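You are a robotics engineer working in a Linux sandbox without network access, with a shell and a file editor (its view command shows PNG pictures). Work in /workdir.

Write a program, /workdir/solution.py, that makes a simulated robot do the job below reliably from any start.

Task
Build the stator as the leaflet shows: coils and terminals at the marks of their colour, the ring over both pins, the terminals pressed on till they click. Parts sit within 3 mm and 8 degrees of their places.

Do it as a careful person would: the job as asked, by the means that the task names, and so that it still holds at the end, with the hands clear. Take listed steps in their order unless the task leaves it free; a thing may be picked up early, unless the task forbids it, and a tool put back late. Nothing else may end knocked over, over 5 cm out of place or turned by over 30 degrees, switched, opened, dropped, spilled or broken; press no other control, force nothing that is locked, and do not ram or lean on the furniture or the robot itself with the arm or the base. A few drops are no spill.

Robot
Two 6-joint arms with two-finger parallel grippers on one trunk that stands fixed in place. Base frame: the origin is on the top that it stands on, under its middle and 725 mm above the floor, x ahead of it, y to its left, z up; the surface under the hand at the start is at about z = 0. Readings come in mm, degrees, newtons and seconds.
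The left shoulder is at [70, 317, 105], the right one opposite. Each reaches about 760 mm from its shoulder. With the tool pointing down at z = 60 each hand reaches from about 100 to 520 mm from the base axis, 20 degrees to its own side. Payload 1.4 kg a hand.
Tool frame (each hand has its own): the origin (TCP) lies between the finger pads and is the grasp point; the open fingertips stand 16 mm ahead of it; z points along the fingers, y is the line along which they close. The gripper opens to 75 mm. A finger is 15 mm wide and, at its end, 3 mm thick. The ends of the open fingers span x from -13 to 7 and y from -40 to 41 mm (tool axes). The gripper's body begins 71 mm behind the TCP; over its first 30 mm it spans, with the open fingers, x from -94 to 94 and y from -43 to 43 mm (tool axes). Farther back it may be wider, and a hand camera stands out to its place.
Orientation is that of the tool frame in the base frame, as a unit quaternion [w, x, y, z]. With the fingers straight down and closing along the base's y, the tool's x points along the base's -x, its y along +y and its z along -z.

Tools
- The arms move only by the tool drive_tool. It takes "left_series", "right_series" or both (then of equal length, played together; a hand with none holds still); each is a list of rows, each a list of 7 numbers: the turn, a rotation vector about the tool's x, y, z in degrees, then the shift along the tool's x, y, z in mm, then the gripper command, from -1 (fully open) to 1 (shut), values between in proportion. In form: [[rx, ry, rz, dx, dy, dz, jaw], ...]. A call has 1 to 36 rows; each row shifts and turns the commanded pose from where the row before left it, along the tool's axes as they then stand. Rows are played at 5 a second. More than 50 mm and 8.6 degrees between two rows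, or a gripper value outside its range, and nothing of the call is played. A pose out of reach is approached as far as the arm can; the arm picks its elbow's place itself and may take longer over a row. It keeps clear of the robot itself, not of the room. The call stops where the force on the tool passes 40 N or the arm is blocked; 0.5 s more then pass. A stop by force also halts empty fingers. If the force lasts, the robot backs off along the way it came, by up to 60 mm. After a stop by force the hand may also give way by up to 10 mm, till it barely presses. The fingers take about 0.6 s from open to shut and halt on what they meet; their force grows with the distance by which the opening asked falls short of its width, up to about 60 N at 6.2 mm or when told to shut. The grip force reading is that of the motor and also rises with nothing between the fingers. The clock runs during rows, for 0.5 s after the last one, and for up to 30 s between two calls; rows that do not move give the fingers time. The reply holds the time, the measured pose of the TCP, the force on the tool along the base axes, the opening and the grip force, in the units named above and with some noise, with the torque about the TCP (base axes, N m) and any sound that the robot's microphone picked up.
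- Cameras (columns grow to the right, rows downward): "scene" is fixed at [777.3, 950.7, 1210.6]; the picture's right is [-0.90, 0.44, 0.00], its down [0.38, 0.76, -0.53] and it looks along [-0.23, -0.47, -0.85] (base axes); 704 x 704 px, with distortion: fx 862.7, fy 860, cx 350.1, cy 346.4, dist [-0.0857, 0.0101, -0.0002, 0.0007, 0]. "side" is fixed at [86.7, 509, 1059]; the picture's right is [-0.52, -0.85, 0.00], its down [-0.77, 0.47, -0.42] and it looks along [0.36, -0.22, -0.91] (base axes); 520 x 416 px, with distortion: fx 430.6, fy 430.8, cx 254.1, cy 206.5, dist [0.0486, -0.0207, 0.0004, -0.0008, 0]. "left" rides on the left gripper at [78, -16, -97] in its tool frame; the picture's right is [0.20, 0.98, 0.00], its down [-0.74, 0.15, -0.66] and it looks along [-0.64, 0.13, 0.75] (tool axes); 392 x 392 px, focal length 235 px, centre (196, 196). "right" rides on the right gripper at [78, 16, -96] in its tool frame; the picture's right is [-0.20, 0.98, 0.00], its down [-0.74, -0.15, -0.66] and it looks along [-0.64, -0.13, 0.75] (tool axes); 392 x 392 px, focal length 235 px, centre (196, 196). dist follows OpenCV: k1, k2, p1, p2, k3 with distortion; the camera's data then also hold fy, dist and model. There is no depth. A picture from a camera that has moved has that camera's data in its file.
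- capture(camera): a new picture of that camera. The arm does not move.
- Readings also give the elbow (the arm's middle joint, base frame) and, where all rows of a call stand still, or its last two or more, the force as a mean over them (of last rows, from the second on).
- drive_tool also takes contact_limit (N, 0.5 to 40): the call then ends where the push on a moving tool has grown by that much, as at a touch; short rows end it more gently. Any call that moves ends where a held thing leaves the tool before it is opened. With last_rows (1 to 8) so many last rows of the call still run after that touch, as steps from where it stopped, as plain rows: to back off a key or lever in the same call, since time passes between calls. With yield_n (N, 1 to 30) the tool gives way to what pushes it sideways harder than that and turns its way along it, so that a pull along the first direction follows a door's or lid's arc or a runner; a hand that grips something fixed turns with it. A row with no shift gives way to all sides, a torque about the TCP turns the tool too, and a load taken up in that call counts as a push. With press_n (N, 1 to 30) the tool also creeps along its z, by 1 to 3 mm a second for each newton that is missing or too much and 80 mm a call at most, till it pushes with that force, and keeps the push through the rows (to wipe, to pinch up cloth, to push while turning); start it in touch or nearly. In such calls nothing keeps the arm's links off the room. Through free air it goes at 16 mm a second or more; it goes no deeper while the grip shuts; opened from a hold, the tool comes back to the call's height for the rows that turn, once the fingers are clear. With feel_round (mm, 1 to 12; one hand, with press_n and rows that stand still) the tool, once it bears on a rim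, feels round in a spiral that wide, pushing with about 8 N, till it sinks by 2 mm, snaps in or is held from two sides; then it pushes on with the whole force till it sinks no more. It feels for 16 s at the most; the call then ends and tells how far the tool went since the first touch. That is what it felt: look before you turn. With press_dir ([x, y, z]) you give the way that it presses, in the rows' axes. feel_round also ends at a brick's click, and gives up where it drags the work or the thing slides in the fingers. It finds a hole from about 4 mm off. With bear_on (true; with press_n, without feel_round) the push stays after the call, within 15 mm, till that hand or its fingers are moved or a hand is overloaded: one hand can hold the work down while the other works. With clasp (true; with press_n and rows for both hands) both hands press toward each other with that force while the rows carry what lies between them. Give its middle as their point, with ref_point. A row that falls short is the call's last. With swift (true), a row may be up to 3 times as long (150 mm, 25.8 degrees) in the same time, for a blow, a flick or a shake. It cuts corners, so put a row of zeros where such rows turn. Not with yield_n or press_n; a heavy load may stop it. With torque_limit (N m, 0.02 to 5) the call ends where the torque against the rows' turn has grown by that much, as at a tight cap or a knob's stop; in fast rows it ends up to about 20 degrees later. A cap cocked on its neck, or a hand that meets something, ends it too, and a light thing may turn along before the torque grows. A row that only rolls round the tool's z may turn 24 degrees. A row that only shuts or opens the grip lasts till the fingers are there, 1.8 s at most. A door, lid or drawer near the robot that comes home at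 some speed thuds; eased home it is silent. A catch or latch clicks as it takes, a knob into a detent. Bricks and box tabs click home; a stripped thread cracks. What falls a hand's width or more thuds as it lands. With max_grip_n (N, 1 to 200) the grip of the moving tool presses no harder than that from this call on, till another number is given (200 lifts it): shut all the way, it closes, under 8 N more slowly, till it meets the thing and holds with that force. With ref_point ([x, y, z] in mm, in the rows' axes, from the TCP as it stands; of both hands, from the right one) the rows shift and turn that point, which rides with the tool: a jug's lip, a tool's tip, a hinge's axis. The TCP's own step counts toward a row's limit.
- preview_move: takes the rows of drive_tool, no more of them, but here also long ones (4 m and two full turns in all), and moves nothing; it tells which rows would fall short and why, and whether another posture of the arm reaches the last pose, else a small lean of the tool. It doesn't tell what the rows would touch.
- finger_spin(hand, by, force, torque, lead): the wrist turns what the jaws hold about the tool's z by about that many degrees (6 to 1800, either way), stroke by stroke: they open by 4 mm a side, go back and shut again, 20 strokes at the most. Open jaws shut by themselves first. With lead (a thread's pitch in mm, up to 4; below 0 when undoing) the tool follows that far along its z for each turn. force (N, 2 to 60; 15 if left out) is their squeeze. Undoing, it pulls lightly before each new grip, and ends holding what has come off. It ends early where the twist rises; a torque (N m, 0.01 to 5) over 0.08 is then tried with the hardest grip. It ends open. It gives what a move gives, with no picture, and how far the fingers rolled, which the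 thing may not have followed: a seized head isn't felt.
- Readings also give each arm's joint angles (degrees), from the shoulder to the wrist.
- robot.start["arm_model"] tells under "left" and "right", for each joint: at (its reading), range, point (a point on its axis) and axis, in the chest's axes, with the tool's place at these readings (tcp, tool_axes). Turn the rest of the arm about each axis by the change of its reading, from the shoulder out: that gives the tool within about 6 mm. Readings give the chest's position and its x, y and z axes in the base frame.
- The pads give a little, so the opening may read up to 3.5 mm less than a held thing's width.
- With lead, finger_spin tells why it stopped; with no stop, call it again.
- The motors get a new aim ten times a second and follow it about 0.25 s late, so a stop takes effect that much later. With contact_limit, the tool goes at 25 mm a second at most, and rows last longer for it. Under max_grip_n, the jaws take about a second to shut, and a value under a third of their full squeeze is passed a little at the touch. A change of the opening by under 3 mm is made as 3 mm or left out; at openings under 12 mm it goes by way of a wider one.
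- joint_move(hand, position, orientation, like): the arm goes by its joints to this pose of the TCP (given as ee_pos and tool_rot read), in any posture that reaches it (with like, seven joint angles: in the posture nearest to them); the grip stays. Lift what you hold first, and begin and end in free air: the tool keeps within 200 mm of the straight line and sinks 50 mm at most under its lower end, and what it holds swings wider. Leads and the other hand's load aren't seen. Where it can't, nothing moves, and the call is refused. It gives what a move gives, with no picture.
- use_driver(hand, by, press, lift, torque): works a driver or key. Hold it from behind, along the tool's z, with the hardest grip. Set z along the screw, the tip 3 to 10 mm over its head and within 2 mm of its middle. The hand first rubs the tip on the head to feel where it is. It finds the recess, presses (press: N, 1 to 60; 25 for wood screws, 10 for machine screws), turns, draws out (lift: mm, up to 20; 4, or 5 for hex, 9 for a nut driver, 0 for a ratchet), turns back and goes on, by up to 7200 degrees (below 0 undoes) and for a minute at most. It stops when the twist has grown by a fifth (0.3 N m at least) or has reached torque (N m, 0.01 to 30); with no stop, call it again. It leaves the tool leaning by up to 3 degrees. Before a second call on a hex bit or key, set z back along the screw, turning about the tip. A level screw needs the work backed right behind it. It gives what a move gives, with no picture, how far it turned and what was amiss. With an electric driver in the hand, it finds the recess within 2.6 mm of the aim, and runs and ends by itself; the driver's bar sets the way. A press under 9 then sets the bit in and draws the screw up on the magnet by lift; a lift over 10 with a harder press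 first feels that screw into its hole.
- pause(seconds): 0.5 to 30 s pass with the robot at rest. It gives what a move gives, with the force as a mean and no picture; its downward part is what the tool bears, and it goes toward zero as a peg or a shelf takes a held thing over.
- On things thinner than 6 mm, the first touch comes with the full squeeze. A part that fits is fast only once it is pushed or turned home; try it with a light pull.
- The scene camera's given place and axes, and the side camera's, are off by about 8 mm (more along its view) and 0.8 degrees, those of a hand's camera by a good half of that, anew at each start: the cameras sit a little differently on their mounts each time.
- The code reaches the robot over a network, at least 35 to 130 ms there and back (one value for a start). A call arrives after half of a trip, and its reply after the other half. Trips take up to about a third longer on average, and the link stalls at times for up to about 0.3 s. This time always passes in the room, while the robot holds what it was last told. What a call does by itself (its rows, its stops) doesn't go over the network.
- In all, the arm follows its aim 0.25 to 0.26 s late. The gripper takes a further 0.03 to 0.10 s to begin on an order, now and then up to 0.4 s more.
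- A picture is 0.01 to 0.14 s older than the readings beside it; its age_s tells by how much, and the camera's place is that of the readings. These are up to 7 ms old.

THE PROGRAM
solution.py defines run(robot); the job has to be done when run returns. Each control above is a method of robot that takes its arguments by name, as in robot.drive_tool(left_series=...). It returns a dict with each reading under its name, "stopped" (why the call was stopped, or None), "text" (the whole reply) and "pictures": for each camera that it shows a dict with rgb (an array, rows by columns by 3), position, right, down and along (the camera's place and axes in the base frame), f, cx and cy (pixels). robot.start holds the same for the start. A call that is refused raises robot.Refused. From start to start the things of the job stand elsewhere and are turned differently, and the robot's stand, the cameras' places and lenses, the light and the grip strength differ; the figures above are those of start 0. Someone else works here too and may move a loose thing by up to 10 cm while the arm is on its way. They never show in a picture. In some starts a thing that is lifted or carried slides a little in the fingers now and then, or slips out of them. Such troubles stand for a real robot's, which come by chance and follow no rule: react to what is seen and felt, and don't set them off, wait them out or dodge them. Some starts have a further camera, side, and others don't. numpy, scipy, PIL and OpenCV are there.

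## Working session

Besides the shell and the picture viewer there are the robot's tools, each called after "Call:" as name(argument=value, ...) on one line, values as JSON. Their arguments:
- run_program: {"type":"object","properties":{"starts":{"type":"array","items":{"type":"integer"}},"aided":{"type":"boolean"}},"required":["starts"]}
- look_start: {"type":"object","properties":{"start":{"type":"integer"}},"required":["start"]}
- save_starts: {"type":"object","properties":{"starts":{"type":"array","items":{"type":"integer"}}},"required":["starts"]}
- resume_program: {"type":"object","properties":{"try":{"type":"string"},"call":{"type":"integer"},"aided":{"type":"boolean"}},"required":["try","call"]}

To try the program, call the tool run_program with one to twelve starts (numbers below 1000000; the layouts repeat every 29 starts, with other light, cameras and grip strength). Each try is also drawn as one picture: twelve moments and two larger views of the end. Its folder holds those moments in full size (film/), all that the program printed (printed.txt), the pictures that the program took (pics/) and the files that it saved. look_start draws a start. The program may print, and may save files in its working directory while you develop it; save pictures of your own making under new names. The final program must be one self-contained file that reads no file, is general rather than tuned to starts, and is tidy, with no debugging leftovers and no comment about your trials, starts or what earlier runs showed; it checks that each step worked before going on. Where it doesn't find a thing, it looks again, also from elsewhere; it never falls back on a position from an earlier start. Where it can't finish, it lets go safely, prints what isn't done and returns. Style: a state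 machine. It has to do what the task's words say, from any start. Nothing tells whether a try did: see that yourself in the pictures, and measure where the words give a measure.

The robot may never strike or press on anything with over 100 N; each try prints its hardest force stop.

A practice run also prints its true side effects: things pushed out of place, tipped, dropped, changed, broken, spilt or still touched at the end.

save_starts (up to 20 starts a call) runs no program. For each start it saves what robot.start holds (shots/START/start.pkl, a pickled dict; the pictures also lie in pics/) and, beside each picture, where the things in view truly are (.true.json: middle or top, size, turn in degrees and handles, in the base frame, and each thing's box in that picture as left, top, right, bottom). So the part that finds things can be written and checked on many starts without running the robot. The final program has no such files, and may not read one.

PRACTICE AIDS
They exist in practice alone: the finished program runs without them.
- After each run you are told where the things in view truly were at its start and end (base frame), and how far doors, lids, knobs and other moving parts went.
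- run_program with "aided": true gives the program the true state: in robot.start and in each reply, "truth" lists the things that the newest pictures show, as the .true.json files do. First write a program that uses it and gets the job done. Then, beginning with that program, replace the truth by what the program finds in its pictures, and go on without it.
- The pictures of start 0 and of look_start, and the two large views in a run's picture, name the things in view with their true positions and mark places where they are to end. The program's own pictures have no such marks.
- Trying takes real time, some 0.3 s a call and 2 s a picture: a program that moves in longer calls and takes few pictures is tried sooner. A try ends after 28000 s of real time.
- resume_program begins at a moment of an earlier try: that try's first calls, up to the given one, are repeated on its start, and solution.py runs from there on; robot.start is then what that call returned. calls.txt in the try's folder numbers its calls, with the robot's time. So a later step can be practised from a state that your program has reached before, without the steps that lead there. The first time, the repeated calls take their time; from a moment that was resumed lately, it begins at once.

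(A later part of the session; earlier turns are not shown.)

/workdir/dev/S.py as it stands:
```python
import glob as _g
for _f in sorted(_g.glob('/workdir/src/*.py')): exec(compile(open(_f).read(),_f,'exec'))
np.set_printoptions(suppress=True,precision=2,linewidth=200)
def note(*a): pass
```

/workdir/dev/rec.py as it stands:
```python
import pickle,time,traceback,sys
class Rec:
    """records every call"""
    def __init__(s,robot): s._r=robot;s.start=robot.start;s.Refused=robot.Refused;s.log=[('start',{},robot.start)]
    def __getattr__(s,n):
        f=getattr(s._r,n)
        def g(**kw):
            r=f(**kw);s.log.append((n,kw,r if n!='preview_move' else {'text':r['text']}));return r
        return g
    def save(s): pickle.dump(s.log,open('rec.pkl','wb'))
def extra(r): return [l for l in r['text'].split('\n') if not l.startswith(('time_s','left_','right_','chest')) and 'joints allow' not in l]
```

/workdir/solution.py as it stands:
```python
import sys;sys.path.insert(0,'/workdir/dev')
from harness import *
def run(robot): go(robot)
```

View /workdir/v/a.png

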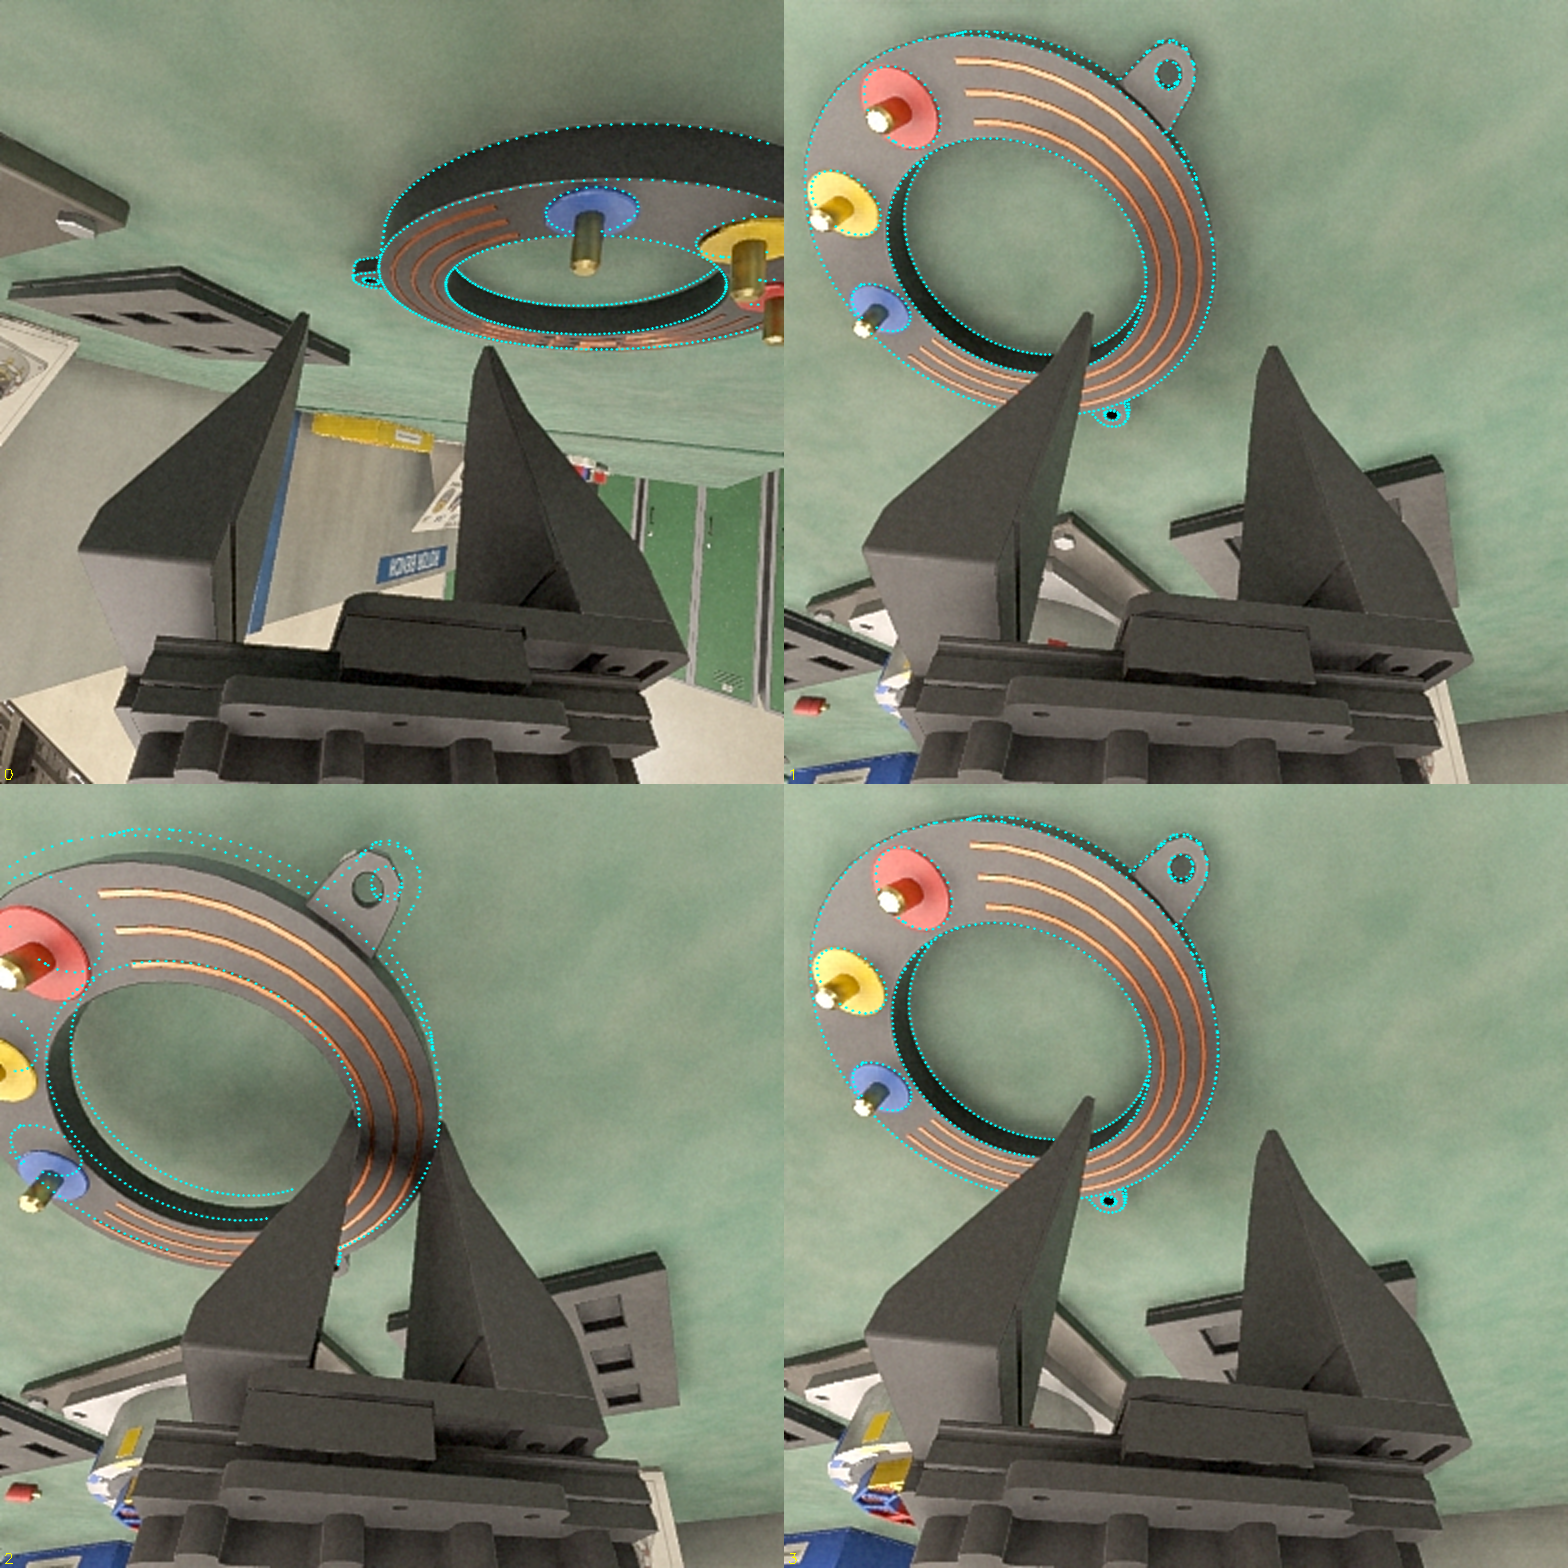

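```bash
cd /workdir; dev/lg 021_start3 600 880 "settle|lower|STATE fetch|] housing|survey" | cut -c1-140; echo; dev/lg 021_start3 1420 1470 "settle|lower|STATE fetch|] housing|survey" | cut -c1-140
```

```text
[600 791s p113] take yellow terminal [ 360.8 -717.8    7.6] [ 1.  0. -0.] -60.72 56.25 grasp 15 None 10.03 [ -6.5  -4.    0.  -15.9  27.1 17
[603 798s p114] take yellow terminal [ 358.7 -717.7    7.6] [ 1. -0. -0.] 121.18 110.12 grasp 15 None 9.88 [-2.1  0.2 -0.  -0.3 -0.2 -0.3]
[610 807s p114] shut 13.90 57.9 [0.5 0.1 2.6]
[613 809s p115] hold 75.47 [-2.2 -0.2  0.1 -0.  -1.3 -0.5] 13.90
[613 809s p115] in hand [-2.6 -0.2  2.2 -0.  -1.3 -0.5]
[613 809s p115] STATE set_down
[617 812s p116] hold 65.52 [-0.1  0.1  0.1 -0.1 -0.2  0.1] 13.90
[621 815s p116] set down False [ 0.5 -1.1 -0.8 -0.4  0.2 -0.2] [ 0.8 -1.   2.6]
[626 820s p117] take yellow terminal [ 206.3 -587.2    7.6] [ 1. -0.  0.] 107.78 105.37 grasp 9 None 7.37 [ -6.7  -2.1   0.1  10.4 -31.9  -0
[629 825s p118] take yellow terminal [ 205.9 -587.4    7.6] [ 1. -0. -0.] 109.49 83.39 grasp 9 None 5.85 [-0.4 -0.2  0.  -0.1 -0.1  0.2]
[636 833s p118] shut 13.90 58.1 [-1.3 -0.8  3.6]
[639 834s p119] hold 51.24 [ 1.  -0.1 -0.1 -0.2  0.4  0.2] 13.90
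[639 834s p119] in hand [-0.5 -0.1  1.1 -0.2  0.4  0.2]
[639 834s p119] STATE set_down
[642 837s p119] STOPPED row 5 (right hand): the held thing left the tool; the commanded pose is now the measured one [-0.3  1.5  0.7]
[642 837s p119] PRINT Trouble: the yellow terminal has slipped out.
[642 837s p119] STATE recover
[644 839s p119] STATE search
[650 841s p122] take yellow terminal [ 261.4 -592.9    7.6] [1. 0. 0.] -62.14 45.24 grasp 9 None 7.36 [ 49.  -16.6 -62.6  11.9  -9.4  -8. ]
[653 843s p123] take yellow terminal [ 261.8 -592.8    7.6] [ 1. -0.  0.] 97.42 66.16 grasp 9 None 5.85 [ 0.4  0.1  0.  -0.1 -0.   0.2]
[660 851s p123] shut 13.90 57.9 [-2.  -0.9  2.1]
[663 853s p124] hold 41.90 [-1.4 -0.2 -0.2 -0.1  1.3  0.1] 13.90
[663 853s p124] in hand [-2.4 -0.2  1.  -0.1  1.3  0.1]
[663 853s p124] STATE set_down
[667 858s p125] hold 42.31 [ 0.1 -0.  -0.1 -0.  -1.   0.1] 13.90
[671 861s p125] STOPPED row 5 (right hand) [-0.3  1.4 -0.6]
[671 861s p125] set down True [-0.4 -0.1  1.3 -0.1  0.1  0.1] [-0.3  1.4 -0.6]
[676 865s p126] take yellow terminal [ 205.5 -585.3   14. ] [-0. -0.  1.] 50.44 85.73 grasp 3 3 0.77 [ -5.6  -2.9   1.   21.9 -26.2   0.4]
[680 871s p127] take yellow terminal [ 207.1 -584.7   14. ] [-0.  0.  1.] 60.39 71.20 grasp 3 3 -0.76 [ 1.6  0.5  0.  -0.   0.  -0. ]
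[686 880s p127] shut 13.70 57.6 [ 0.  -0.7  0.9]
[689 882s p128] hold 37.88 [-2.7 -0.1 -0.1  0.5  2.3 -0.1] 13.70
[689 882s p128] in hand [-2.3 -0.1 -1.1  0.5  2.3 -0.1]
[689 882s p128] STATE fit_terminal
[693 887s p129] hold 35.91 [ 0.1  0.1  0.   0.3  0.9 -0.1] 13.70
[696 890s p130] hold 27.67 [-0.  -0.1 -0.  -0.  -0.2 -0. ] 13.70
[696 890s p130] lined up [ 0.3  0.4 17.   0.1  0.  -0.1]
[698 892s p130] STOPPED row 5 (right hand) [-0.6  0.7 -0.8]
[698 892s p130] in [ 0.2 -0.   9.2 -0.   0.2 -0.1]
[699 898s p130] STOPPED row 2 (right hand): it sank and bears again, or is held from two sides; the commanded pose is now t [-0.1 -0.9 -1.3]
[699 898s p130] felt [-0.1  0.4 -0.7 -1.1  1.6 -0. ]
[702 901s p130] STATE check_seat
[703 901s p131] MEASURE yellow terminal [ 0.1 -0.2 -1.4  0.   0.8  0.1] [63, 16, 0, 0]
[703 901s p131] take red terminal [  80.6 -545.7    7.6] [ 1.  0. -0.] -91.41 52.13 grasp 14 None 11.34 [-204.  -249.2  -88.2    5.2   16.  
[707 905s p132] take red terminal [  83.7 -546.2    7.6] [ 1.  0. -0.] -93.18 52.42 grasp 14 None 9.80 [ 3.1 -0.5  0.  -0.1 -0.   0.5]
[714 913s p132] shut 14.10 57.7 [ 1.4  1.6 -0.7]
[717 915s p133] hold 62.60 [-0.2 -0.3  0.1  0.   2.4  0.2] 14.10
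[717 915s p133] in hand [-0.4 -0.3 -0.8  0.   2.4  0.2]
[717 915s p133] STATE set_down
[721 918s p134] hold 58.75 [-0.1 -0.   0.1 -0.   0.   0.1] 14.10
[725 921s p134] set down False [-0.1 -1.2 -0.5 -0.3 -0.4  0. ] [-0.2 -0.8  3. ]
[730 925s p135] take red terminal [ 201.3 -591.     7.6] [ 1. -0. -0.] 99.21 55.09 grasp 6 None 7.33 [ -9.9  -3.5   3.2   0.  -37.6   0.7]
[733 928s p136] take red terminal [ 204.8 -592.1    7.6] [ 1. -0.  0.] 84.71 51.23 grasp 6 None 5.80 [ 3.5 -1.   0.   0.   0.1 -0.7]
[740 936s p136] shut 13.70 58.2 [-1.1 -0.8  5.3]
[743 938s p137] hold 41.33 [-1.3 -0.4 -0.2 -0.1  0.3 -0.1] 13.70
[743 938s p137] in hand [ 0.  -0.4  1.4 -0.1  0.3 -0.1]
[743 938s p137] STATE set_down
[747 944s p138] hold 29.54 [-0.6 -0.3  0.  -0.1 -8.  -0.2] 13.70
[749 946s p138] STOPPED row 2 (right hand): the force on the tool passed its limit at 40 N (the readings are from after the [ 0.2 -0.5 -0.2]
[751 947s p138] STOPPED row 3 (right hand) [-0.8 -0.1 -0.4]
[751 947s p138] set down True [ 0.8 -1.7 11.6 -0.4  1.1 -0. ] [-0.8 -0.1 -0.4]
[760 955s p140] take red terminal [ 205.  -587.9   14. ] [-0. -0.  1.] 0.08 22.12 grasp 2 3 0.75 [ 30.6  -5.8 -69.2   6.   13.2   7.1]
[763 957s p141] take red terminal [ 204.6 -588.3   14. ] [-0.  0.  1.] 0.05 37.26 grasp 2 3 -0.77 [-0.4 -0.4  0.  -0.   0.1 -0. ]
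[769 966s p141] shut 14.10 58.3 [0.  0.3 0.7]
[772 968s p142] hold 33.49 [-3.4 -0.3 -0.2  0.2 -1.   0. ] 14.10
[772 968s p142] in hand [-3.4 -0.3 -1.1  0.2 -1.   0. ]
[772 968s p142] STATE fit_terminal
[778 979s p143] hold 33.86 [-0.  -0.1 -0.   0.4 -0.2  0. ] 14.10
[781 982s p144] hold 29.09 [ 0.1  0.  -0.1  0.1  0.2  0. ] 14.10
[782 984s p144] lined up [ 0.4 -0.2 16.5  0.1  0.   0.2]
[784 986s p144] STOPPED row 5 (right hand) [ 0.  -0.3 -0.3]
[784 986s p144] in [ 0.1  1.   8.7  0.1 -0.1  0.1]
[785 990s p144] STOPPED row 2 (right hand): it sank and bears again, or is held from two sides; the commanded pose is now t [ 0.9  0.1 -0.1]
[785 990s p144] felt [ 1.6  1.1 -1.4 -0.3 -0.1  0.3]
[786 1008s p144] pressed [ 0.7  0.2 -2.2 -1.1  0.6 -0.3] 0
[787 1025s p144] pressed [ 0.9  0.2 -2.4 -1.   0.9 -0.6] 0
[790 1028s p144] STATE check_seat
[791 1028s p145] MEASURE red terminal [ 0.1 -0.3 -1.4  0.4 -0.1 -0. ] [40, 12, 0, 0]
[791 1028s p145] STATE push_home
[798 1037s p145] pushed [-2.2 -1.5 -7.9  0.7 -3.5 -0.1] 2
[800 1039s p145] STATE check_seat
[801 1039s p146] MEASURE red terminal [ 0.1  0.3  0.5  0.3  1.1 -0.1] [0, 0, 0, 0]
[805 1042s p147] MEASURE red terminal [ 0.   0.5 -1.5  1.3 -1.8 -0. ] [38, 21, 20, 0]
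[805 1042s p147] take blue terminal [ 424.1 -660.6    7.6] [ 1.  0. -0.] -81.25 67.88 grasp 6 None 7.39 [ 137.6 -421.9 -101.3   66.6  -23.6 
[808 1047s p148] take blue terminal [ 426.6 -658.4    7.6] [1. 0. 0.] -77.68 65.93 grasp 6 None 5.80 [ 2.6  2.2  0.   0.1  0.1 -1. ]
[815 1055s p148] shut 13.70 58.4 [ 1.2 -1.5  2.5]
[818 1057s p149] hold 30.38 [-1.4 -0.5 -0.1 -0.  -0.2 -0.1] 13.70
[818 1057s p149] in hand [ 0.6 -0.5  0.7 -0.  -0.2 -0.1]
[818 1057s p149] STATE set_down
[822 1064s p150] hold 28.05 [-0.6 -0.1  0.  -0.  -7.6 -0. ] 13.70
[826 1067s p150] STOPPED row 3 (right hand) [ 0.4 -0.8 -0.3]
[826 1067s p150] set down True [ 0.4 -1.4 13.9 -0.3  0.2 -0.1] [ 0.4 -0.8 -0.3]
[835 1075s p152] take blue terminal [ 206.6 -587.7   14. ] [-0.  0.  1.] -9.03 23.23 grasp 3 2 0.77 [ 34.7  -4.4 -69.   -1.3  36.1   5.4]
[838 1077s p153] take blue terminal [ 205.6 -587.6   14. ] [-0.  0.  1.] -1.58 45.59 grasp 3 2 -0.76 [-1.  -0.   0.   0.   0.  -2.6]
[844 1088s p153] shut 13.90 58.3 [1.4 0.5 1.8]
[847 1090s p154] hold 22.51 [-2.7 -0.2 -0.1  0.2 -2.8 -0. ] 13.90
[847 1090s p154] in hand [-2.7 -0.2 -0.3  0.2 -2.8 -0. ]
[847 1090s p154] STATE fit_terminal
[851 1094s p155] hold 35.33 [ 0.   0.   0.  -0.   0.1  0. ] 13.90
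[854 1097s p156] hold 27.05 [ 0.  -0.   0.   0.1  0.1  0. ] 13.90
[855 1100s p156] lined up [ 0.1 -0.3 17.5 -0.1  0.3 -0.2]
[857 1102s p156] STOPPED row 5 (right hand) [-0.8 -0.2  0. ]
[857 1102s p156] in [ 1.1  1.  10.8 -0.2  0.4 -0.2]
[858 1119s p156] felt [ 0.2 -0.  10.1 -1.2  1.4 -0.6]
[863 1127s p157] hold 28.67 [-0.  -0.   0.  -0.1 -0.3  0. ] 13.90
[863 1127s p157] lined up [-0.1  0.8 17.   0.2 -0.2 -0.1]
[865 1129s p157] STOPPED row 5 (right hand) [-0.1 -0.6 -0.1]
[865 1129s p157] in [ 0.4  1.2 10.3  0.  -0.2 -0. ]
[866 1146s p157] felt [-0.4  0.3 10.1 -1.   1.4 -0.3]
[871 1154s p158] hold 26.89 [-0.  -0.   0.  -0.1 -0.1  0. ] 13.90
[871 1154s p158] lined up [ 0.6 -0.1 16.1  0.2 -0.2 -0. ]
[873 1156s p158] STOPPED row 5 (right hand) [-1.   0.   0.1]
[873 1156s p158] in [ 1.5  1.6 11.5 -0.2  0.1 -0. ]
[874 1173s p158] felt [ 0.6 -0.2 10.1 -1.3  1.1  0.3]
[875 1174s p158] PRINT Trouble: the blue terminal doesn't go in.
[875 1174s p158] STATE recover
[878 1176s p159] hold 34.78 [-0.   0.   0.  -0.  -0.2  0. ] 13.90
[878 1176s p159] STATE set_down

[1421 2208s p244] hold 0.00 [-3.1 -0.2 -0.1  0.2 -2.4 -0. ] 13.90
[1421 2208s p244] in hand [ 0.1  0.  -1.7  0.  -0.   0. ]
[1421 2208s p244] STATE fit_terminal
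[1425 2213s p245] hold 26.48 [-3.1 -0.2 -0.1  0.3 -2.7 -0.1] 13.90
[1428 2216s p246] hold 0.00 [-0.   0.   0.   0.2  0.2 -0. ] 13.90
[1429 2218s p246] lined up [ 0.3 -0.3 17.3  0.   0.1  0.1]
[1431 2220s p246] STOPPED row 5 (right hand) [-2.3 -1.  -0.7]
[1431 2220s p246] in [ 1.4  1.6 12.   0.   0.1  0.1]
[1432 2237s p246] felt [-0.1 -0.6  0.3  0.3  0.6 -0.3]
[1433 2254s p246] pressed [-1.5 -0.4  0.1  0.1  1.8 -0.4] 0
[1434 2271s p246] pressed [-1.4 -0.4  0.1  0.2  1.7 -0.4] 0
[1437 2274s p246] STATE check_seat
[1438 2274s p247] MEASURE blue terminal [-0.1  0.1 -0.5 -0.3  0.4  0.1] [32, 25, 9, 0]
[1438 2274s p247] STATE push_home
[1447 2288s p247] pushed [-1.7  0.1 -8.6  0.1 -3.3  0.2] 3
[1449 2290s p247] STATE check_seat
[1450 2290s p248] MEASURE blue terminal [ 0.   0.1  0.4  0.4 -1.3  0. ] [0, 0, 0, 0]
[1454 2294s p249] MEASURE blue terminal [ 0.2 -0.  -3.2  0.   0.4 -0. ] [28, 27, 0, 0]
[1454 2294s p249] STATE check_all
[1460 2301s p251] MEASURE blue terminal [ 0.2  0.1 -2.7  2.4 -0.5 -0.1] [46, 46, 44, 0, 58, 17, 0, 0]
[1460 2301s p251] MEASURE red terminal [ 0.1  0.2 -0.2  1.7  1.7  0. ] [29, 28, 28, 0, 36, 37, 26, 0]
[1460 2301s p251] MEASURE ring [ 0.4  0.2  0.8  0.3 -0.1 -0.3] [324, 320, 175, 176, 583, 580, 153, 125]
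[1460 2301s p251] MEASURE yellow terminal [ 0.4 -0.1 -1.4  0.9  0.7 -0. ] [29, 23, 21, 19, 43, 44, 42, 0]
[1460 2301s p251] STATE finish
[1462 2305s p251] end real 2087 cpu 212
```

```bash
cd /workdir; ls; wc -l src/*.py; ls dev; cat dev/harness.py; cat dev/build.py
```

```text
dev
pics
runs
shots
solution.py
src
start0
v
    91 src/a_geometry.py
    82 src/b_shape.py
    99 src/c_models.py
   241 src/d_view.py
    67 src/e_kinematics.py
   162 src/f_arm.py
   184 src/g_finding.py
   133 src/h_world.py
   285 src/i_planning.py
   251 src/j_worker.py
   433 src/k_job.py
  2028 total
H.pkl
S.py
W.pkl
__pycache__
build.py
c1.py
cam.py
crop.py
ed.py
explib.py
f1.pkl
f1.py
h1.pkl
h1.py
h2.py
h3.py
harness.py
j1.py
kin0.py
lg
logs.py
m1.pkl
m1.py
m2.pkl
m2.py
m3.py
m4.pkl
m4.py
m5.py
m6.pkl
m6.py
mont.py
p1.py
p2.py
pv.py
rec.py
rp.py
st.py
t.py
t1.py
t2.py
t3.py
truth.py
viz.py
x.py
"""dev wrapper: records calls, logs to file, pickles the job"""
import sys,time,pickle,traceback,builtins,os,glob
import S
from S import *
from rec import Rec,extra
def snapshot(job,name):
    keep=[(o,o.robot) for o in [job]+job.arms];views=(getattr(job,'views',None),)
    for o,_ in keep: o.robot=None
    job.views=[];cams=job.cameras;job.cameras={k:(copy.copy(v),h) for k,(v,h) in cams.items()}
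    for v,_ in job.cameras.values(): v.__dict__.pop('likeness',None);v.rgb=None
    pickle.dump(job,open(name,'wb'))
    for o,r in keep: o.robot=r
    job.views=views[0];job.cameras=cams
def _shape_reduce(s): return (tuple,())
def go(robot,body=None,resume=None):
    r=Rec(robot);f=open('log.txt','w');t0=time.time();base=resume[1] if resume else 0
    def pr(*a):
        tt=next((x[2]['time_s'] for x in r.log[::-1] if 'time_s' in x[2]),0)
        if a[0]=='STATE':
            if a[1] in('choose','fetch','set_down','insert_coil','lay_ring','fit_terminal'): snapshot(job,'snap_%d_%s.pkl'%(base+len(r.log)-1,a[1]))
            if a[1]=='choose': return
        builtins.print('[%d %.0fs p%d]'%(base+len(r.log)-1,tt,sum(x[0]=='capture' for x in r.log)),*['%.2f'%x if isinstance(x,(float,np.floating)) else np.array2string(x,precision=1) if isinstance(x,np.ndarray) and x.size<7 else x for x in a],file=f,flush=True)
    S.note=pr;S.print=lambda *a:pr('PRINT',*a);state=None
    if resume:
        job=pickle.load(open(glob.glob('/workdir/runs/%s*/snap_%d_%s.pkl'%resume)[0],'rb'))
        for o in [job]+job.arms: o.robot=r
        state=getattr(job,resume[2])
    else: job=S.Job(r)
    try: body(job,pr) if body else job.run(state)
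    except BaseException: pr(traceback.format_exc())
    finally:
        pr('end real %.0f cpu %.0f'%(time.time()-t0,time.process_time()));r.save();snapshot(job,'snap_end.pkl')
import glob,sys
def text(): return '\n\n'.join(open(f).read().rstrip()+'\n' for f in sorted(glob.glob('/workdir/src/*.py')))
if __name__=='__main__': open('/workdir/solution.py','w').write(text())
```

```bash
cd /workdir; cat src/k_job.py
```

```text
# ---------------------------------------------------------------------------------------------- the job

STEPS = [("coil", colour, 4) for colour in COLOURS] + [("ring", RED, 1)] + [("terminal", colour, 1) for colour in (YELLOW, RED, BLUE)]
PATIENCE = 30


class Job:
    """The state machine. Each state is a method that returns the next one, and a Trouble in any leads to recover."""

    def __init__(self, robot):
        self.robot = robot
        self.world = World()
        self.arms = [Arm(robot, side) for side in ("left", "right")]
        self.arm = self.worker = None
        self.cameras, self.views = {}, []
        self.places = {}
        self.part = self.move = None
        self.promise = np.ones(self.world.cells.shape[:2])
        self.most_placed = self.effort = self.pushes = 0
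        self.coils_checked = False

    def run(self, state=None):
        """The effort counts the steps since the job last got on; where it passes the patience, the job is given up."""
        state = state or self.fold_arms
        while state:
            note("STATE", state.__name__)
            try:
                state = state()
            except (Trouble, self.robot.Refused) as trouble:
                print(f"Trouble: {trouble}.")
                state = self.recover if self.world.leaflet is not None else self.fold_arms
                self.effort += 1 if self.world.leaflet is not None else 12
                if self.effort > PATIENCE + 4:
                    state = self.give_up

    # ------------------------------------------------------------------ getting to know the bench

    def fold_arms(self):
        for arm in self.arms:
            arm.drive([np.array([arm.aim[0], *FOLDS[0], 0, arm.aim[5]])])
        return self.find_bench

    def fixed_view(self, name, pose=None, bodies=()):
        return View(self.robot.capture(camera=name)["pictures"][name], pose, bodies)

    def find_bench(self):
        """Finds the housing roughly, gives the work to the nearer arm and swings the other away."""
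        world = self.world
        views = {name: self.fixed_view(name) for name in ("scene", "side") if name in self.robot.start["pictures"]}
        found = {name: find_housing(view) for name, view in views.items()}
        score, world.housing = max(found.values(), key=lambda item: item[0])
        for swing, arm in itertools.product((0, -40, 40, -80), self.arms):
            if score < 4:
                arm.drive([np.array([swing * np.sign(arm.base[1]), *FOLDS[0], 0, 0])] * 2)
                score, world.housing = max((score, world.housing), find_housing(arm.look()), key=lambda item: item[0])
        note("housing", score, [item[0] for item in found.values()], world.housing[:3, 3])
        self.cameras = {name: (views[name], pose if norm(pose[:3, 3] - world.housing[:3, 3]) < 60 else None) for name, (_, pose) in found.items()}
        self.arm, idle = sorted(self.arms, key=lambda arm: norm(arm.base - world.housing[:3, 3]))
        idle.drive([np.array([50 * np.sign(idle.base[1]), *FOLDS[0], 0, 0])])
        world.stand, world.idle_arm = self.arm.base, idle_blocks(idle)
        self.worker = Worker(self.arm, world)
        return self.overview

    def overview(self):
        """Looks at the housing from high up, and finds the leaflet beyond it."""
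        world, worker, arm = self.world, self.worker, self.arm
        middle, outward = world.housing[:3, 3], bearing(world.housing[:3, 3] - arm.base)
        for point, distance in ((middle, 320), *((middle + polar(150, outward + side, 60), 420) for side in (40, -40))):
            with suppress(Trouble):
                self.views.append(worker.look_at(point, distance))
                housing = worker.see_housing(self.views[-1])
                if housing is not None:
                    worker.learn(self.views[-1], housing)
        if not arm.sightings:
            raise Trouble("the housing isn't found")
        for view, housing in self.cameras.values():
            if housing is not None:
                view.pose = shift(world.housing[:3, 3] - housing[:3, 3]) @ view.pose
        fixed = [view for view, housing in self.cameras.values() if housing is not None]
        score, leaflet = find_leaflet([arm.placed(view) for view in self.views] + fixed, world.housing)
        note("leaflet", score, leaflet[:3, 3], bearing(leaflet[:3, 0]))
        world.leaflet = leaflet
        return self.calibrate

    def calibrate(self):
        """Looks at the housing in many postures, to learn where the readings lead, where the fingers are and where the pins are."""
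        world, worker, arm = self.world, self.worker, self.arm
        views, pins = [], np.zeros(2)
        for distance, width in zip((240, 240, 200, 200, 170, 170, 170, 200, 170), itertools.cycle((20, 55, 32, 10, 70))):
            arm.open_to(width)
            joints, steepness = worker.viewpoints(apply(world.housing, RIM * Z), distance)
            joints = joints[steepness > 0.6]
            if not len(joints):
                continue
            known = np.array([sighting[0] for sighting in arm.sightings] + [arm.aim])
            novelty = norm((joints[:, None] - known) * [1, 1, 1, 1, 1.5, 0.7], axis=-1).min(1)
            with suppress(Trouble):
                worker.travel(joints[(novelty - norm(joints - arm.aim, axis=1) / 8).argmax()])
            views.append(worker.look())
            housing = worker.see_housing(views[-1])
            if housing is not None:
                shots = [(views[-1].among([(housing_shape(), housing)]), pins_shape())]
                pins += [fit_pose(shots, housing @ turn(yaw * Z), [0.3] * 6, (2,))[1] for yaw in (0, 180)]
                worker.learn(views[-1], housing)
        if pins[1] > pins[0]:
            world.housing = world.housing @ turn(180 * Z)
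            arm.sightings = [(joints, seen @ turn(180 * Z)) for joints, seen in arm.sightings]
        share = arm.calibrate_fingers(views)
        note("calibrated", len(arm.sightings), pins, share, arm.errors, difference(arm.eye, arm.mount), world.housing[:3, 3])
        for view in self.views + views:
            world.observe(arm.placed(view))
        self.views = []
        return self.survey

    def wanting(self, kind, colour, placed=False):
        """How many parts of a sort aren't yet known for sure, or aren't yet placed."""
        needed = next((step[2] for step in STEPS if step[:2] == (kind, colour)), 0)
        return needed - sum((part.kind, part.colour) == (kind, colour) and (part.placed if placed else part.sure) for part in self.world.parts)

    def all_known(self):
        return all(self.wanting(kind, colour) <= 0 for kind, colour, _ in STEPS)

    def near(self, place, radius):
        return np.exp(-(norm(self.world.cells[..., :2] - place[:2], axis=-1) / radius) ** 2)

    def hints(self):
        """For each cell of the bench, how likely a missing part is there: near where one was lost, or at a speck of colour."""
        world = self.world
        hints = 0.02 * self.near(world.housing[:3, 3], 500)
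        for name, (first, _) in self.cameras.items():
            view = self.fixed_view(name, first.pose, world.bodies() + [(labels_shape(), world.housing)])
            tints = view.likeness[..., :3].sum(-1) * view.uncovered()
            specks = tints * (cv2.dilate(cv2.blur(tints, (41, 41)), np.ones((41, 41))) < 0.4)
            specks, green = (sample(image, view.project(world.cells + 15 * Z)) for image in
                             (cv2.GaussianBlur(specks, (0, 0), 3), cv2.blur(view.likeness[..., TABLE], (5, 5))))
            hints += specks * cv2.erode(cv2.dilate(np.uint8(green > 0.6), np.ones((25, 25))), np.ones((27, 27)))
        hints = hints * self.promise + sum(0.1 * self.near(place, 110) for place in world.lost)
        return hints * ramp(norm(world.cells - self.arm.base, axis=-1), 950, 600) * ramp(norm(world.cells - world.housing[:3, 3], axis=-1), 800, 500)

    def survey(self):
        """Looks wherever the top hasn't been seen well lately, until all parts are known."""
        world = self.world
        hints, fresh = self.hints(), 1
        for _ in range(14):
            if self.all_known():
                break
            doubts = sum(0.2 * self.near(part.place, 30) for part in world.parts if not part.sure)
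            merit = cv2.GaussianBlur((hints + doubts) * fresh * ramp(world.detail, 0.9, 0.6), (0, 0), 7)
            point = world.cells.reshape(-1, 3)[merit.argmax()]
            fresh *= 1 - 0.9 * self.near(point, 110)
            self.promise *= 1 - 0.5 * self.near(point, 110)
            with suppress(Trouble):
                world.observe(self.worker.look_at(point, 230))
            note("survey", point, len(world.parts), sum(part.sure for part in world.parts))
        if self.all_known():
            world.parts = [part for part in world.parts if part.sure]
        world.lost = []
        return self.choose

    def search(self):
        """Starts the survey anew, because a part isn't where it was."""
        self.world.detail[:] = 0
        self.effort += 4
        return self.survey

    # ------------------------------------------------------------------ fetching

    def free_places(self, kind, colour):
        """Where a part of this sort may go, as poses in the housing's frame."""
        if kind == "coil":
            taken = [self.slot_of(place) for part, place in self.places.items() if part.placed and part.kind == "coil"]
            return np.array([slot_pose(slot) for slot in range(12) if slot_colour(slot) == colour and slot not in taken])
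        ring = shift(COIL_TOP * Z)
        return ring[None] if kind == "ring" else ring @ post_pose(colour) @ spin(2, np.arange(0, 360, 15.0))

    @staticmethod
    def slot_of(place):
        return round(bearing(place[:3, 3]) / 30) % 12

    def release_poses(self, part):
        """A coil is let go a little above its place, since the fingers have no room lower down."""
        return raised(self.world.housing, 4 * (part.kind == "coil")) @ self.free_places(part.kind, part.colour)

    def choose(self):
        """Picks the next part in the leaflet's order, the handiest of its sort."""
        world = self.world
        placed = sum(part.placed for part in world.parts)
        if placed > self.most_placed:
            self.most_placed, self.effort = placed, 0
        if self.effort > PATIENCE:
            return self.give_up
        for kind, colour, _ in STEPS:
            if kind != "coil" and not self.coils_checked:
                return self.check_coils
            if self.wanting(kind, colour, placed=True) > 0:
                parts = [part for part in world.loose(kind, colour) if part.sure or part.failures < 2]
                if not parts or world.lost and not self.all_known():
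                    return self.search
                moves = [plan_move(world, self.arm, part, self.release_poses(part), False) for part in parts]
                costs = [(move.cost if move else 20) + 10 * part.failures + 50 * (not part.sure) for move, part in zip(moves, parts)]
                self.part = parts[np.argmin(costs)]
                return self.fetch
        return self.check_all

    def fetch(self):
        worker, part = self.worker, self.part
        self.effort += 1
        if part.detail < 1 or not part.sure:
            sort = str(part)
            worker.look_closely(part)
            if str(part) != sort:
                return self.choose
        self.move = worker.hover(part, self.release_poses(part))
        if self.move is None:
            worker.drag(part)
            return self.choose
        worker.take(part, self.move)
        if self.move.goal is None:
            return self.set_down
        self.places[part] = self.free_places(part.kind, part.colour)[self.move.goal]
        self.pushes = 0
        return {"coil": self.insert_coil, "ring": self.lay_ring, "terminal": self.fit_terminal}[part.kind]

    def set_down(self):
        """Sets the held part down on the bench, to take it again with a better grasp."""
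        worker, arm, part, move = self.worker, self.arm, self.part, self.move
        worker.travel(arm.joints_for(raised(move.pose, HOVER) @ inverse(worker.in_hand)))
        worker.check_hold(worker.look())
        worker.carry(raised(move.pose, 9))
        stopped = worker.carry(raised(move.pose, -5), mm=3, contact_limit=5)
        note("set down", bool(stopped), difference(arm.pose @ worker.in_hand, move.pose), arm.read("ft_force"))
        worker.let_go(move.grasp.opening)
        arm.grip(move.grasp.opening + 16)
        worker.inspect(worker.look(), part)
        return self.choose

    # ------------------------------------------------------------------ fitting

    def aim(self):
        """Measures the held part and the housing in one picture. Returns the part's place as this posture has it."""
        worker = self.worker
        view = worker.look()
        worker.check_hold(view)
        housing = worker.see_housing(view, (4, 4, 4, 1, 1, 1))
        if housing is None:
            raise Trouble("the housing can't be made out")
        note("housing", difference(housing, self.world.housing))
        place = housing @ self.places[self.part]
        if self.part.kind == "terminal":
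            place = place @ turn(bearing((inverse(place) @ self.part.pose)[:3, 0]) * Z)
        hand = raised(place, 5) @ inverse(worker.in_hand)
        if angle_between(hand[:3, 2], -Z) > 24 or not slack(self.arm.joints_for(hand)) > 0:
            raise Trouble(f"the {self.part} has turned in the fingers")
        return place

    def bring_over(self, height):
        """Carries the held part to that height over its place. Returns the place."""
        worker = self.worker
        worker.travel(self.arm.joints_for(raised(self.world.housing @ self.places[self.part], height) @ inverse(worker.in_hand)))
        return self.aim()

    def line_up(self, place, height):
        """Holds the part just over its place, as exactly as picture and joints allow. Returns the place."""
        self.worker.settle(raised(place, height + 1) @ inverse(self.worker.in_hand), 2)
        place = self.aim()
        if norm(self.offset(place)[:2]) > 0.9 or norm(self.offset(place)[3:]) * self.part.shape.radius > 50:
            self.worker.settle(raised(place, height) @ inverse(self.worker.in_hand))
        note("lined up", self.offset(place))
        return place

    def offset(self, place):
        """How far the held part lies from a place by the readings, in that place's axes."""
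        return difference(inverse(place) @ self.arm.pose @ self.worker.in_hand, np.eye(4))

    def slide_in(self, place, clear, down, enough):
        """Lowers the held part from the height clear to the height down; where it stops over enough, it feels for the way in."""
        worker = self.worker
        for _ in range(3):
            place = self.line_up(place, clear)
            worker.carry(raised(place, down), mm=4, contact_limit=8)
            note("in", self.offset(place))
            if self.offset(place)[2] > enough:
                worker.feel_in(8, 4)
                note("felt", self.offset(place))
            if self.offset(place)[2] < enough:
                return
            worker.lift(clear - self.offset(place)[2])
        raise Trouble(f"the {self.part} doesn't go in")

    def insert_coil(self):
        """Lowers the coil between its neighbours a little farther out, where the gap is wider, and then into its slot."""
        worker, slot = self.worker, self.slot_of(self.places[self.part])
        place = self.bring_over(72)
        if any(part.placed and abs(wrap(30 * (self.slot_of(other) - slot))) == 30 for part, other in self.places.items()):
            worker.settle(place @ shift([4, 0, 56]) @ inverse(worker.in_hand), 1.3)
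            if worker.carry(place @ shift([4, 0, 42]), mm=4, contact_limit=10) and self.offset(place)[2] > 47:
                raise Trouble(f"the {self.part} meets its neighbour")
        self.slide_in(place, 34, 4, 16)
        worker.let_go(self.move.grasp.width + 5)
        return self.check_seat

    def lay_ring(self):
        self.slide_in(self.bring_over(34), 18, -3, 6)
        self.worker.let_go(self.move.grasp.width + 8)
        return self.check_seat

    def fit_terminal(self):
        worker, arm = self.worker, self.arm
        clicks, place = arm.clicks, self.bring_over(36)
        self.slide_in(place, 17, -1, 7)
        for _ in range(2):
            if arm.clicks == clicks:
                worker.feel_in(30, 2)
                note("pressed", self.offset(place), arm.clicks - clicks)
        self.part.clicked = arm.clicks > clicks
        worker.let_go(self.move.grasp.width + 8)
        return self.check_seat

    # ------------------------------------------------------------------ checking

    def measure(self, views, part):
        """The part as views of the housing show it at or over its place, or None."""
        world, place = self.world, self.world.housing @ self.places[part]
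        sigma = (2, 2, 5, 2, 2, 2) if part.kind == "ring" else (0.5, 0.5, 5, 2, 2, 2)
        lifts = (0, 4, 9, 16, 24, 30) if part.kind == "coil" else (0, 4, 9, 14)
        fits = [refined(view.among(world.bodies(part)), replace(part, pose=raised(place, lift)), sigma, (3, 2, 1.5))
                for view in views for lift in lifts]
        best = max(fits, key=lambda fit: fit.quality, default=None)
        note("MEASURE", part, best and difference(inverse(place) @ best.pose, np.eye(4)), [round(fit.quality) for fit in fits])
        return best if best and best.quality else None

    def housing_views(self, *views):
        """The views that show the housing, placed by it."""
        found = [(view, self.worker.see_housing(view, (4, 4, 4, 1, 1, 1))) for view in views]
        return [view.moved(self.world.housing @ inverse(housing)) for view, housing in found if housing is not None]

    def judge(self, part, found, too_high):
        """Takes a measured part as placed, has it pushed home, or gives it back to the loose ones. Returns the next state."""
        world, place = self.world, self.world.housing @ self.places[part]
        self.part, part.placed, part.detail = part, False, 0.0
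        if found is None:
            world.lose(part)
            return self.search
        part.pose = found.pose
        offset = difference(inverse(place) @ found.pose, np.eye(4))
        lined_up = norm(offset[:2]) < 2.5 and norm(offset[3:5]) < 7 and (part.kind == "terminal" or abs(offset[5]) < 6)
        if part.kind == "terminal" and self.pushes and offset[2] < 1.5:
            part.clicked = part.clicked or self.pushes > 1
        if lined_up and offset[2] < too_high and (part.clicked or part.kind != "terminal"):
            part.pose, part.placed, part.sure = place, True, True
        elif lined_up and offset[2] < {"coil": 26, "ring": 10, "terminal": 10}[part.kind] and self.pushes < 3:
            return self.push_home
        else:
            part.failures += 1
        return self.choose

    def check_seat(self):
        """Looks whether the part that was let go sits in its place, from elsewhere too if it doesn't seem so."""
        worker, part = self.worker, self.part
        place = self.world.housing @ self.places[part]
        part.pose = place
        found = self.measure(self.housing_views(worker.look()), part)
        if found is None or norm(found.place - place[:3, 3]) > 3:
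            found = self.measure(self.housing_views(worker.look_at(place[:3, 3], 170)), part)
        return self.judge(part, found, 3)

    def push_home(self):
        worker, part = self.worker, self.part
        self.pushes += 1
        clicks = self.arm.clicks
        points = {"coil": [[1, 0, 25.5]], "terminal": [[0, 0, 14]], "ring": [polar(54, -75, RING_TOP - COIL_TOP)]}[part.kind]
        worker.push_down(apply(part.pose, points[0]), 30 if part.kind == "terminal" else 12)
        part.clicked = part.clicked or self.arm.clicks > clicks
        return self.check_seat

    def check_parts(self, parts, too_high):
        """Measures placed parts from two sides. Returns the next state if one of them isn't home."""
        self.effort += 3
        middle = apply(self.world.housing, COIL_TOP * Z)
        views = self.housing_views(self.worker.look_at(middle, 190), self.worker.look_at(middle, 190, anew=True))
        for part in parts:
            found = self.measure(views, part)
            if found is None or norm(found.place - part.place) > too_high:
                self.part, self.pushes = part, 0
                return self.check_seat
        return None

    def check_coils(self):
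        state = self.check_parts([part for part in self.world.parts if part.placed], 3)
        self.coils_checked = state is None
        return state or self.choose

    def check_all(self):
        return self.check_parts([part for part in self.world.parts if part.placed and part.kind != "coil"], 3) or self.finish

    # ------------------------------------------------------------------ trouble and the end

    def recover(self):
        """Lifts the hand clear, and sets aside what it holds."""
        worker, arm, part = self.worker, self.arm, self.part
        if part and not part.placed:
            part.detail, part.failures = 0.0, part.failures + 1
        if arm.pose[2, 3] < 150:
            worker.lift(45)
        if not worker.held:
            return self.choose
        worker.check_hold(worker.look())
        self.move = plan_rest(self.world, arm, part, replace(self.move.grasp, pose=inverse(worker.in_hand)))
        return self.set_down if self.move else self.give_up

    def give_up(self):
        """Sets down what the hand still holds, and says what isn't done."""
        worker = self.worker
        with suppress(Trouble, self.robot.Refused):
            if worker and worker.held:
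                worker.lift(-3 - flying_height(self.arm, self.arm.aim, self.arm.span, worker.load), contact_limit=5)
                worker.let_go(self.arm.width + 10)
        for kind, colour, _ in STEPS:
            if self.wanting(kind, colour, placed=True) > 0:
                print(f"Not done: {self.wanting(kind, colour, placed=True)} x {Part(kind, colour, None)} not in place.")
        if not any(self.wanting(kind, colour, placed=True) for kind, colour, _ in STEPS):
            print("Not done: the last look doesn't show all parts to be home.")
        return self.finish

    def finish(self):
        with suppress(Trouble, self.robot.Refused):
            if self.worker:
                self.worker.travel(np.array([self.arm.aim[0], *FOLDS[0], 0, 0]))
        return None


def run(robot):
    Job(robot).run()
```

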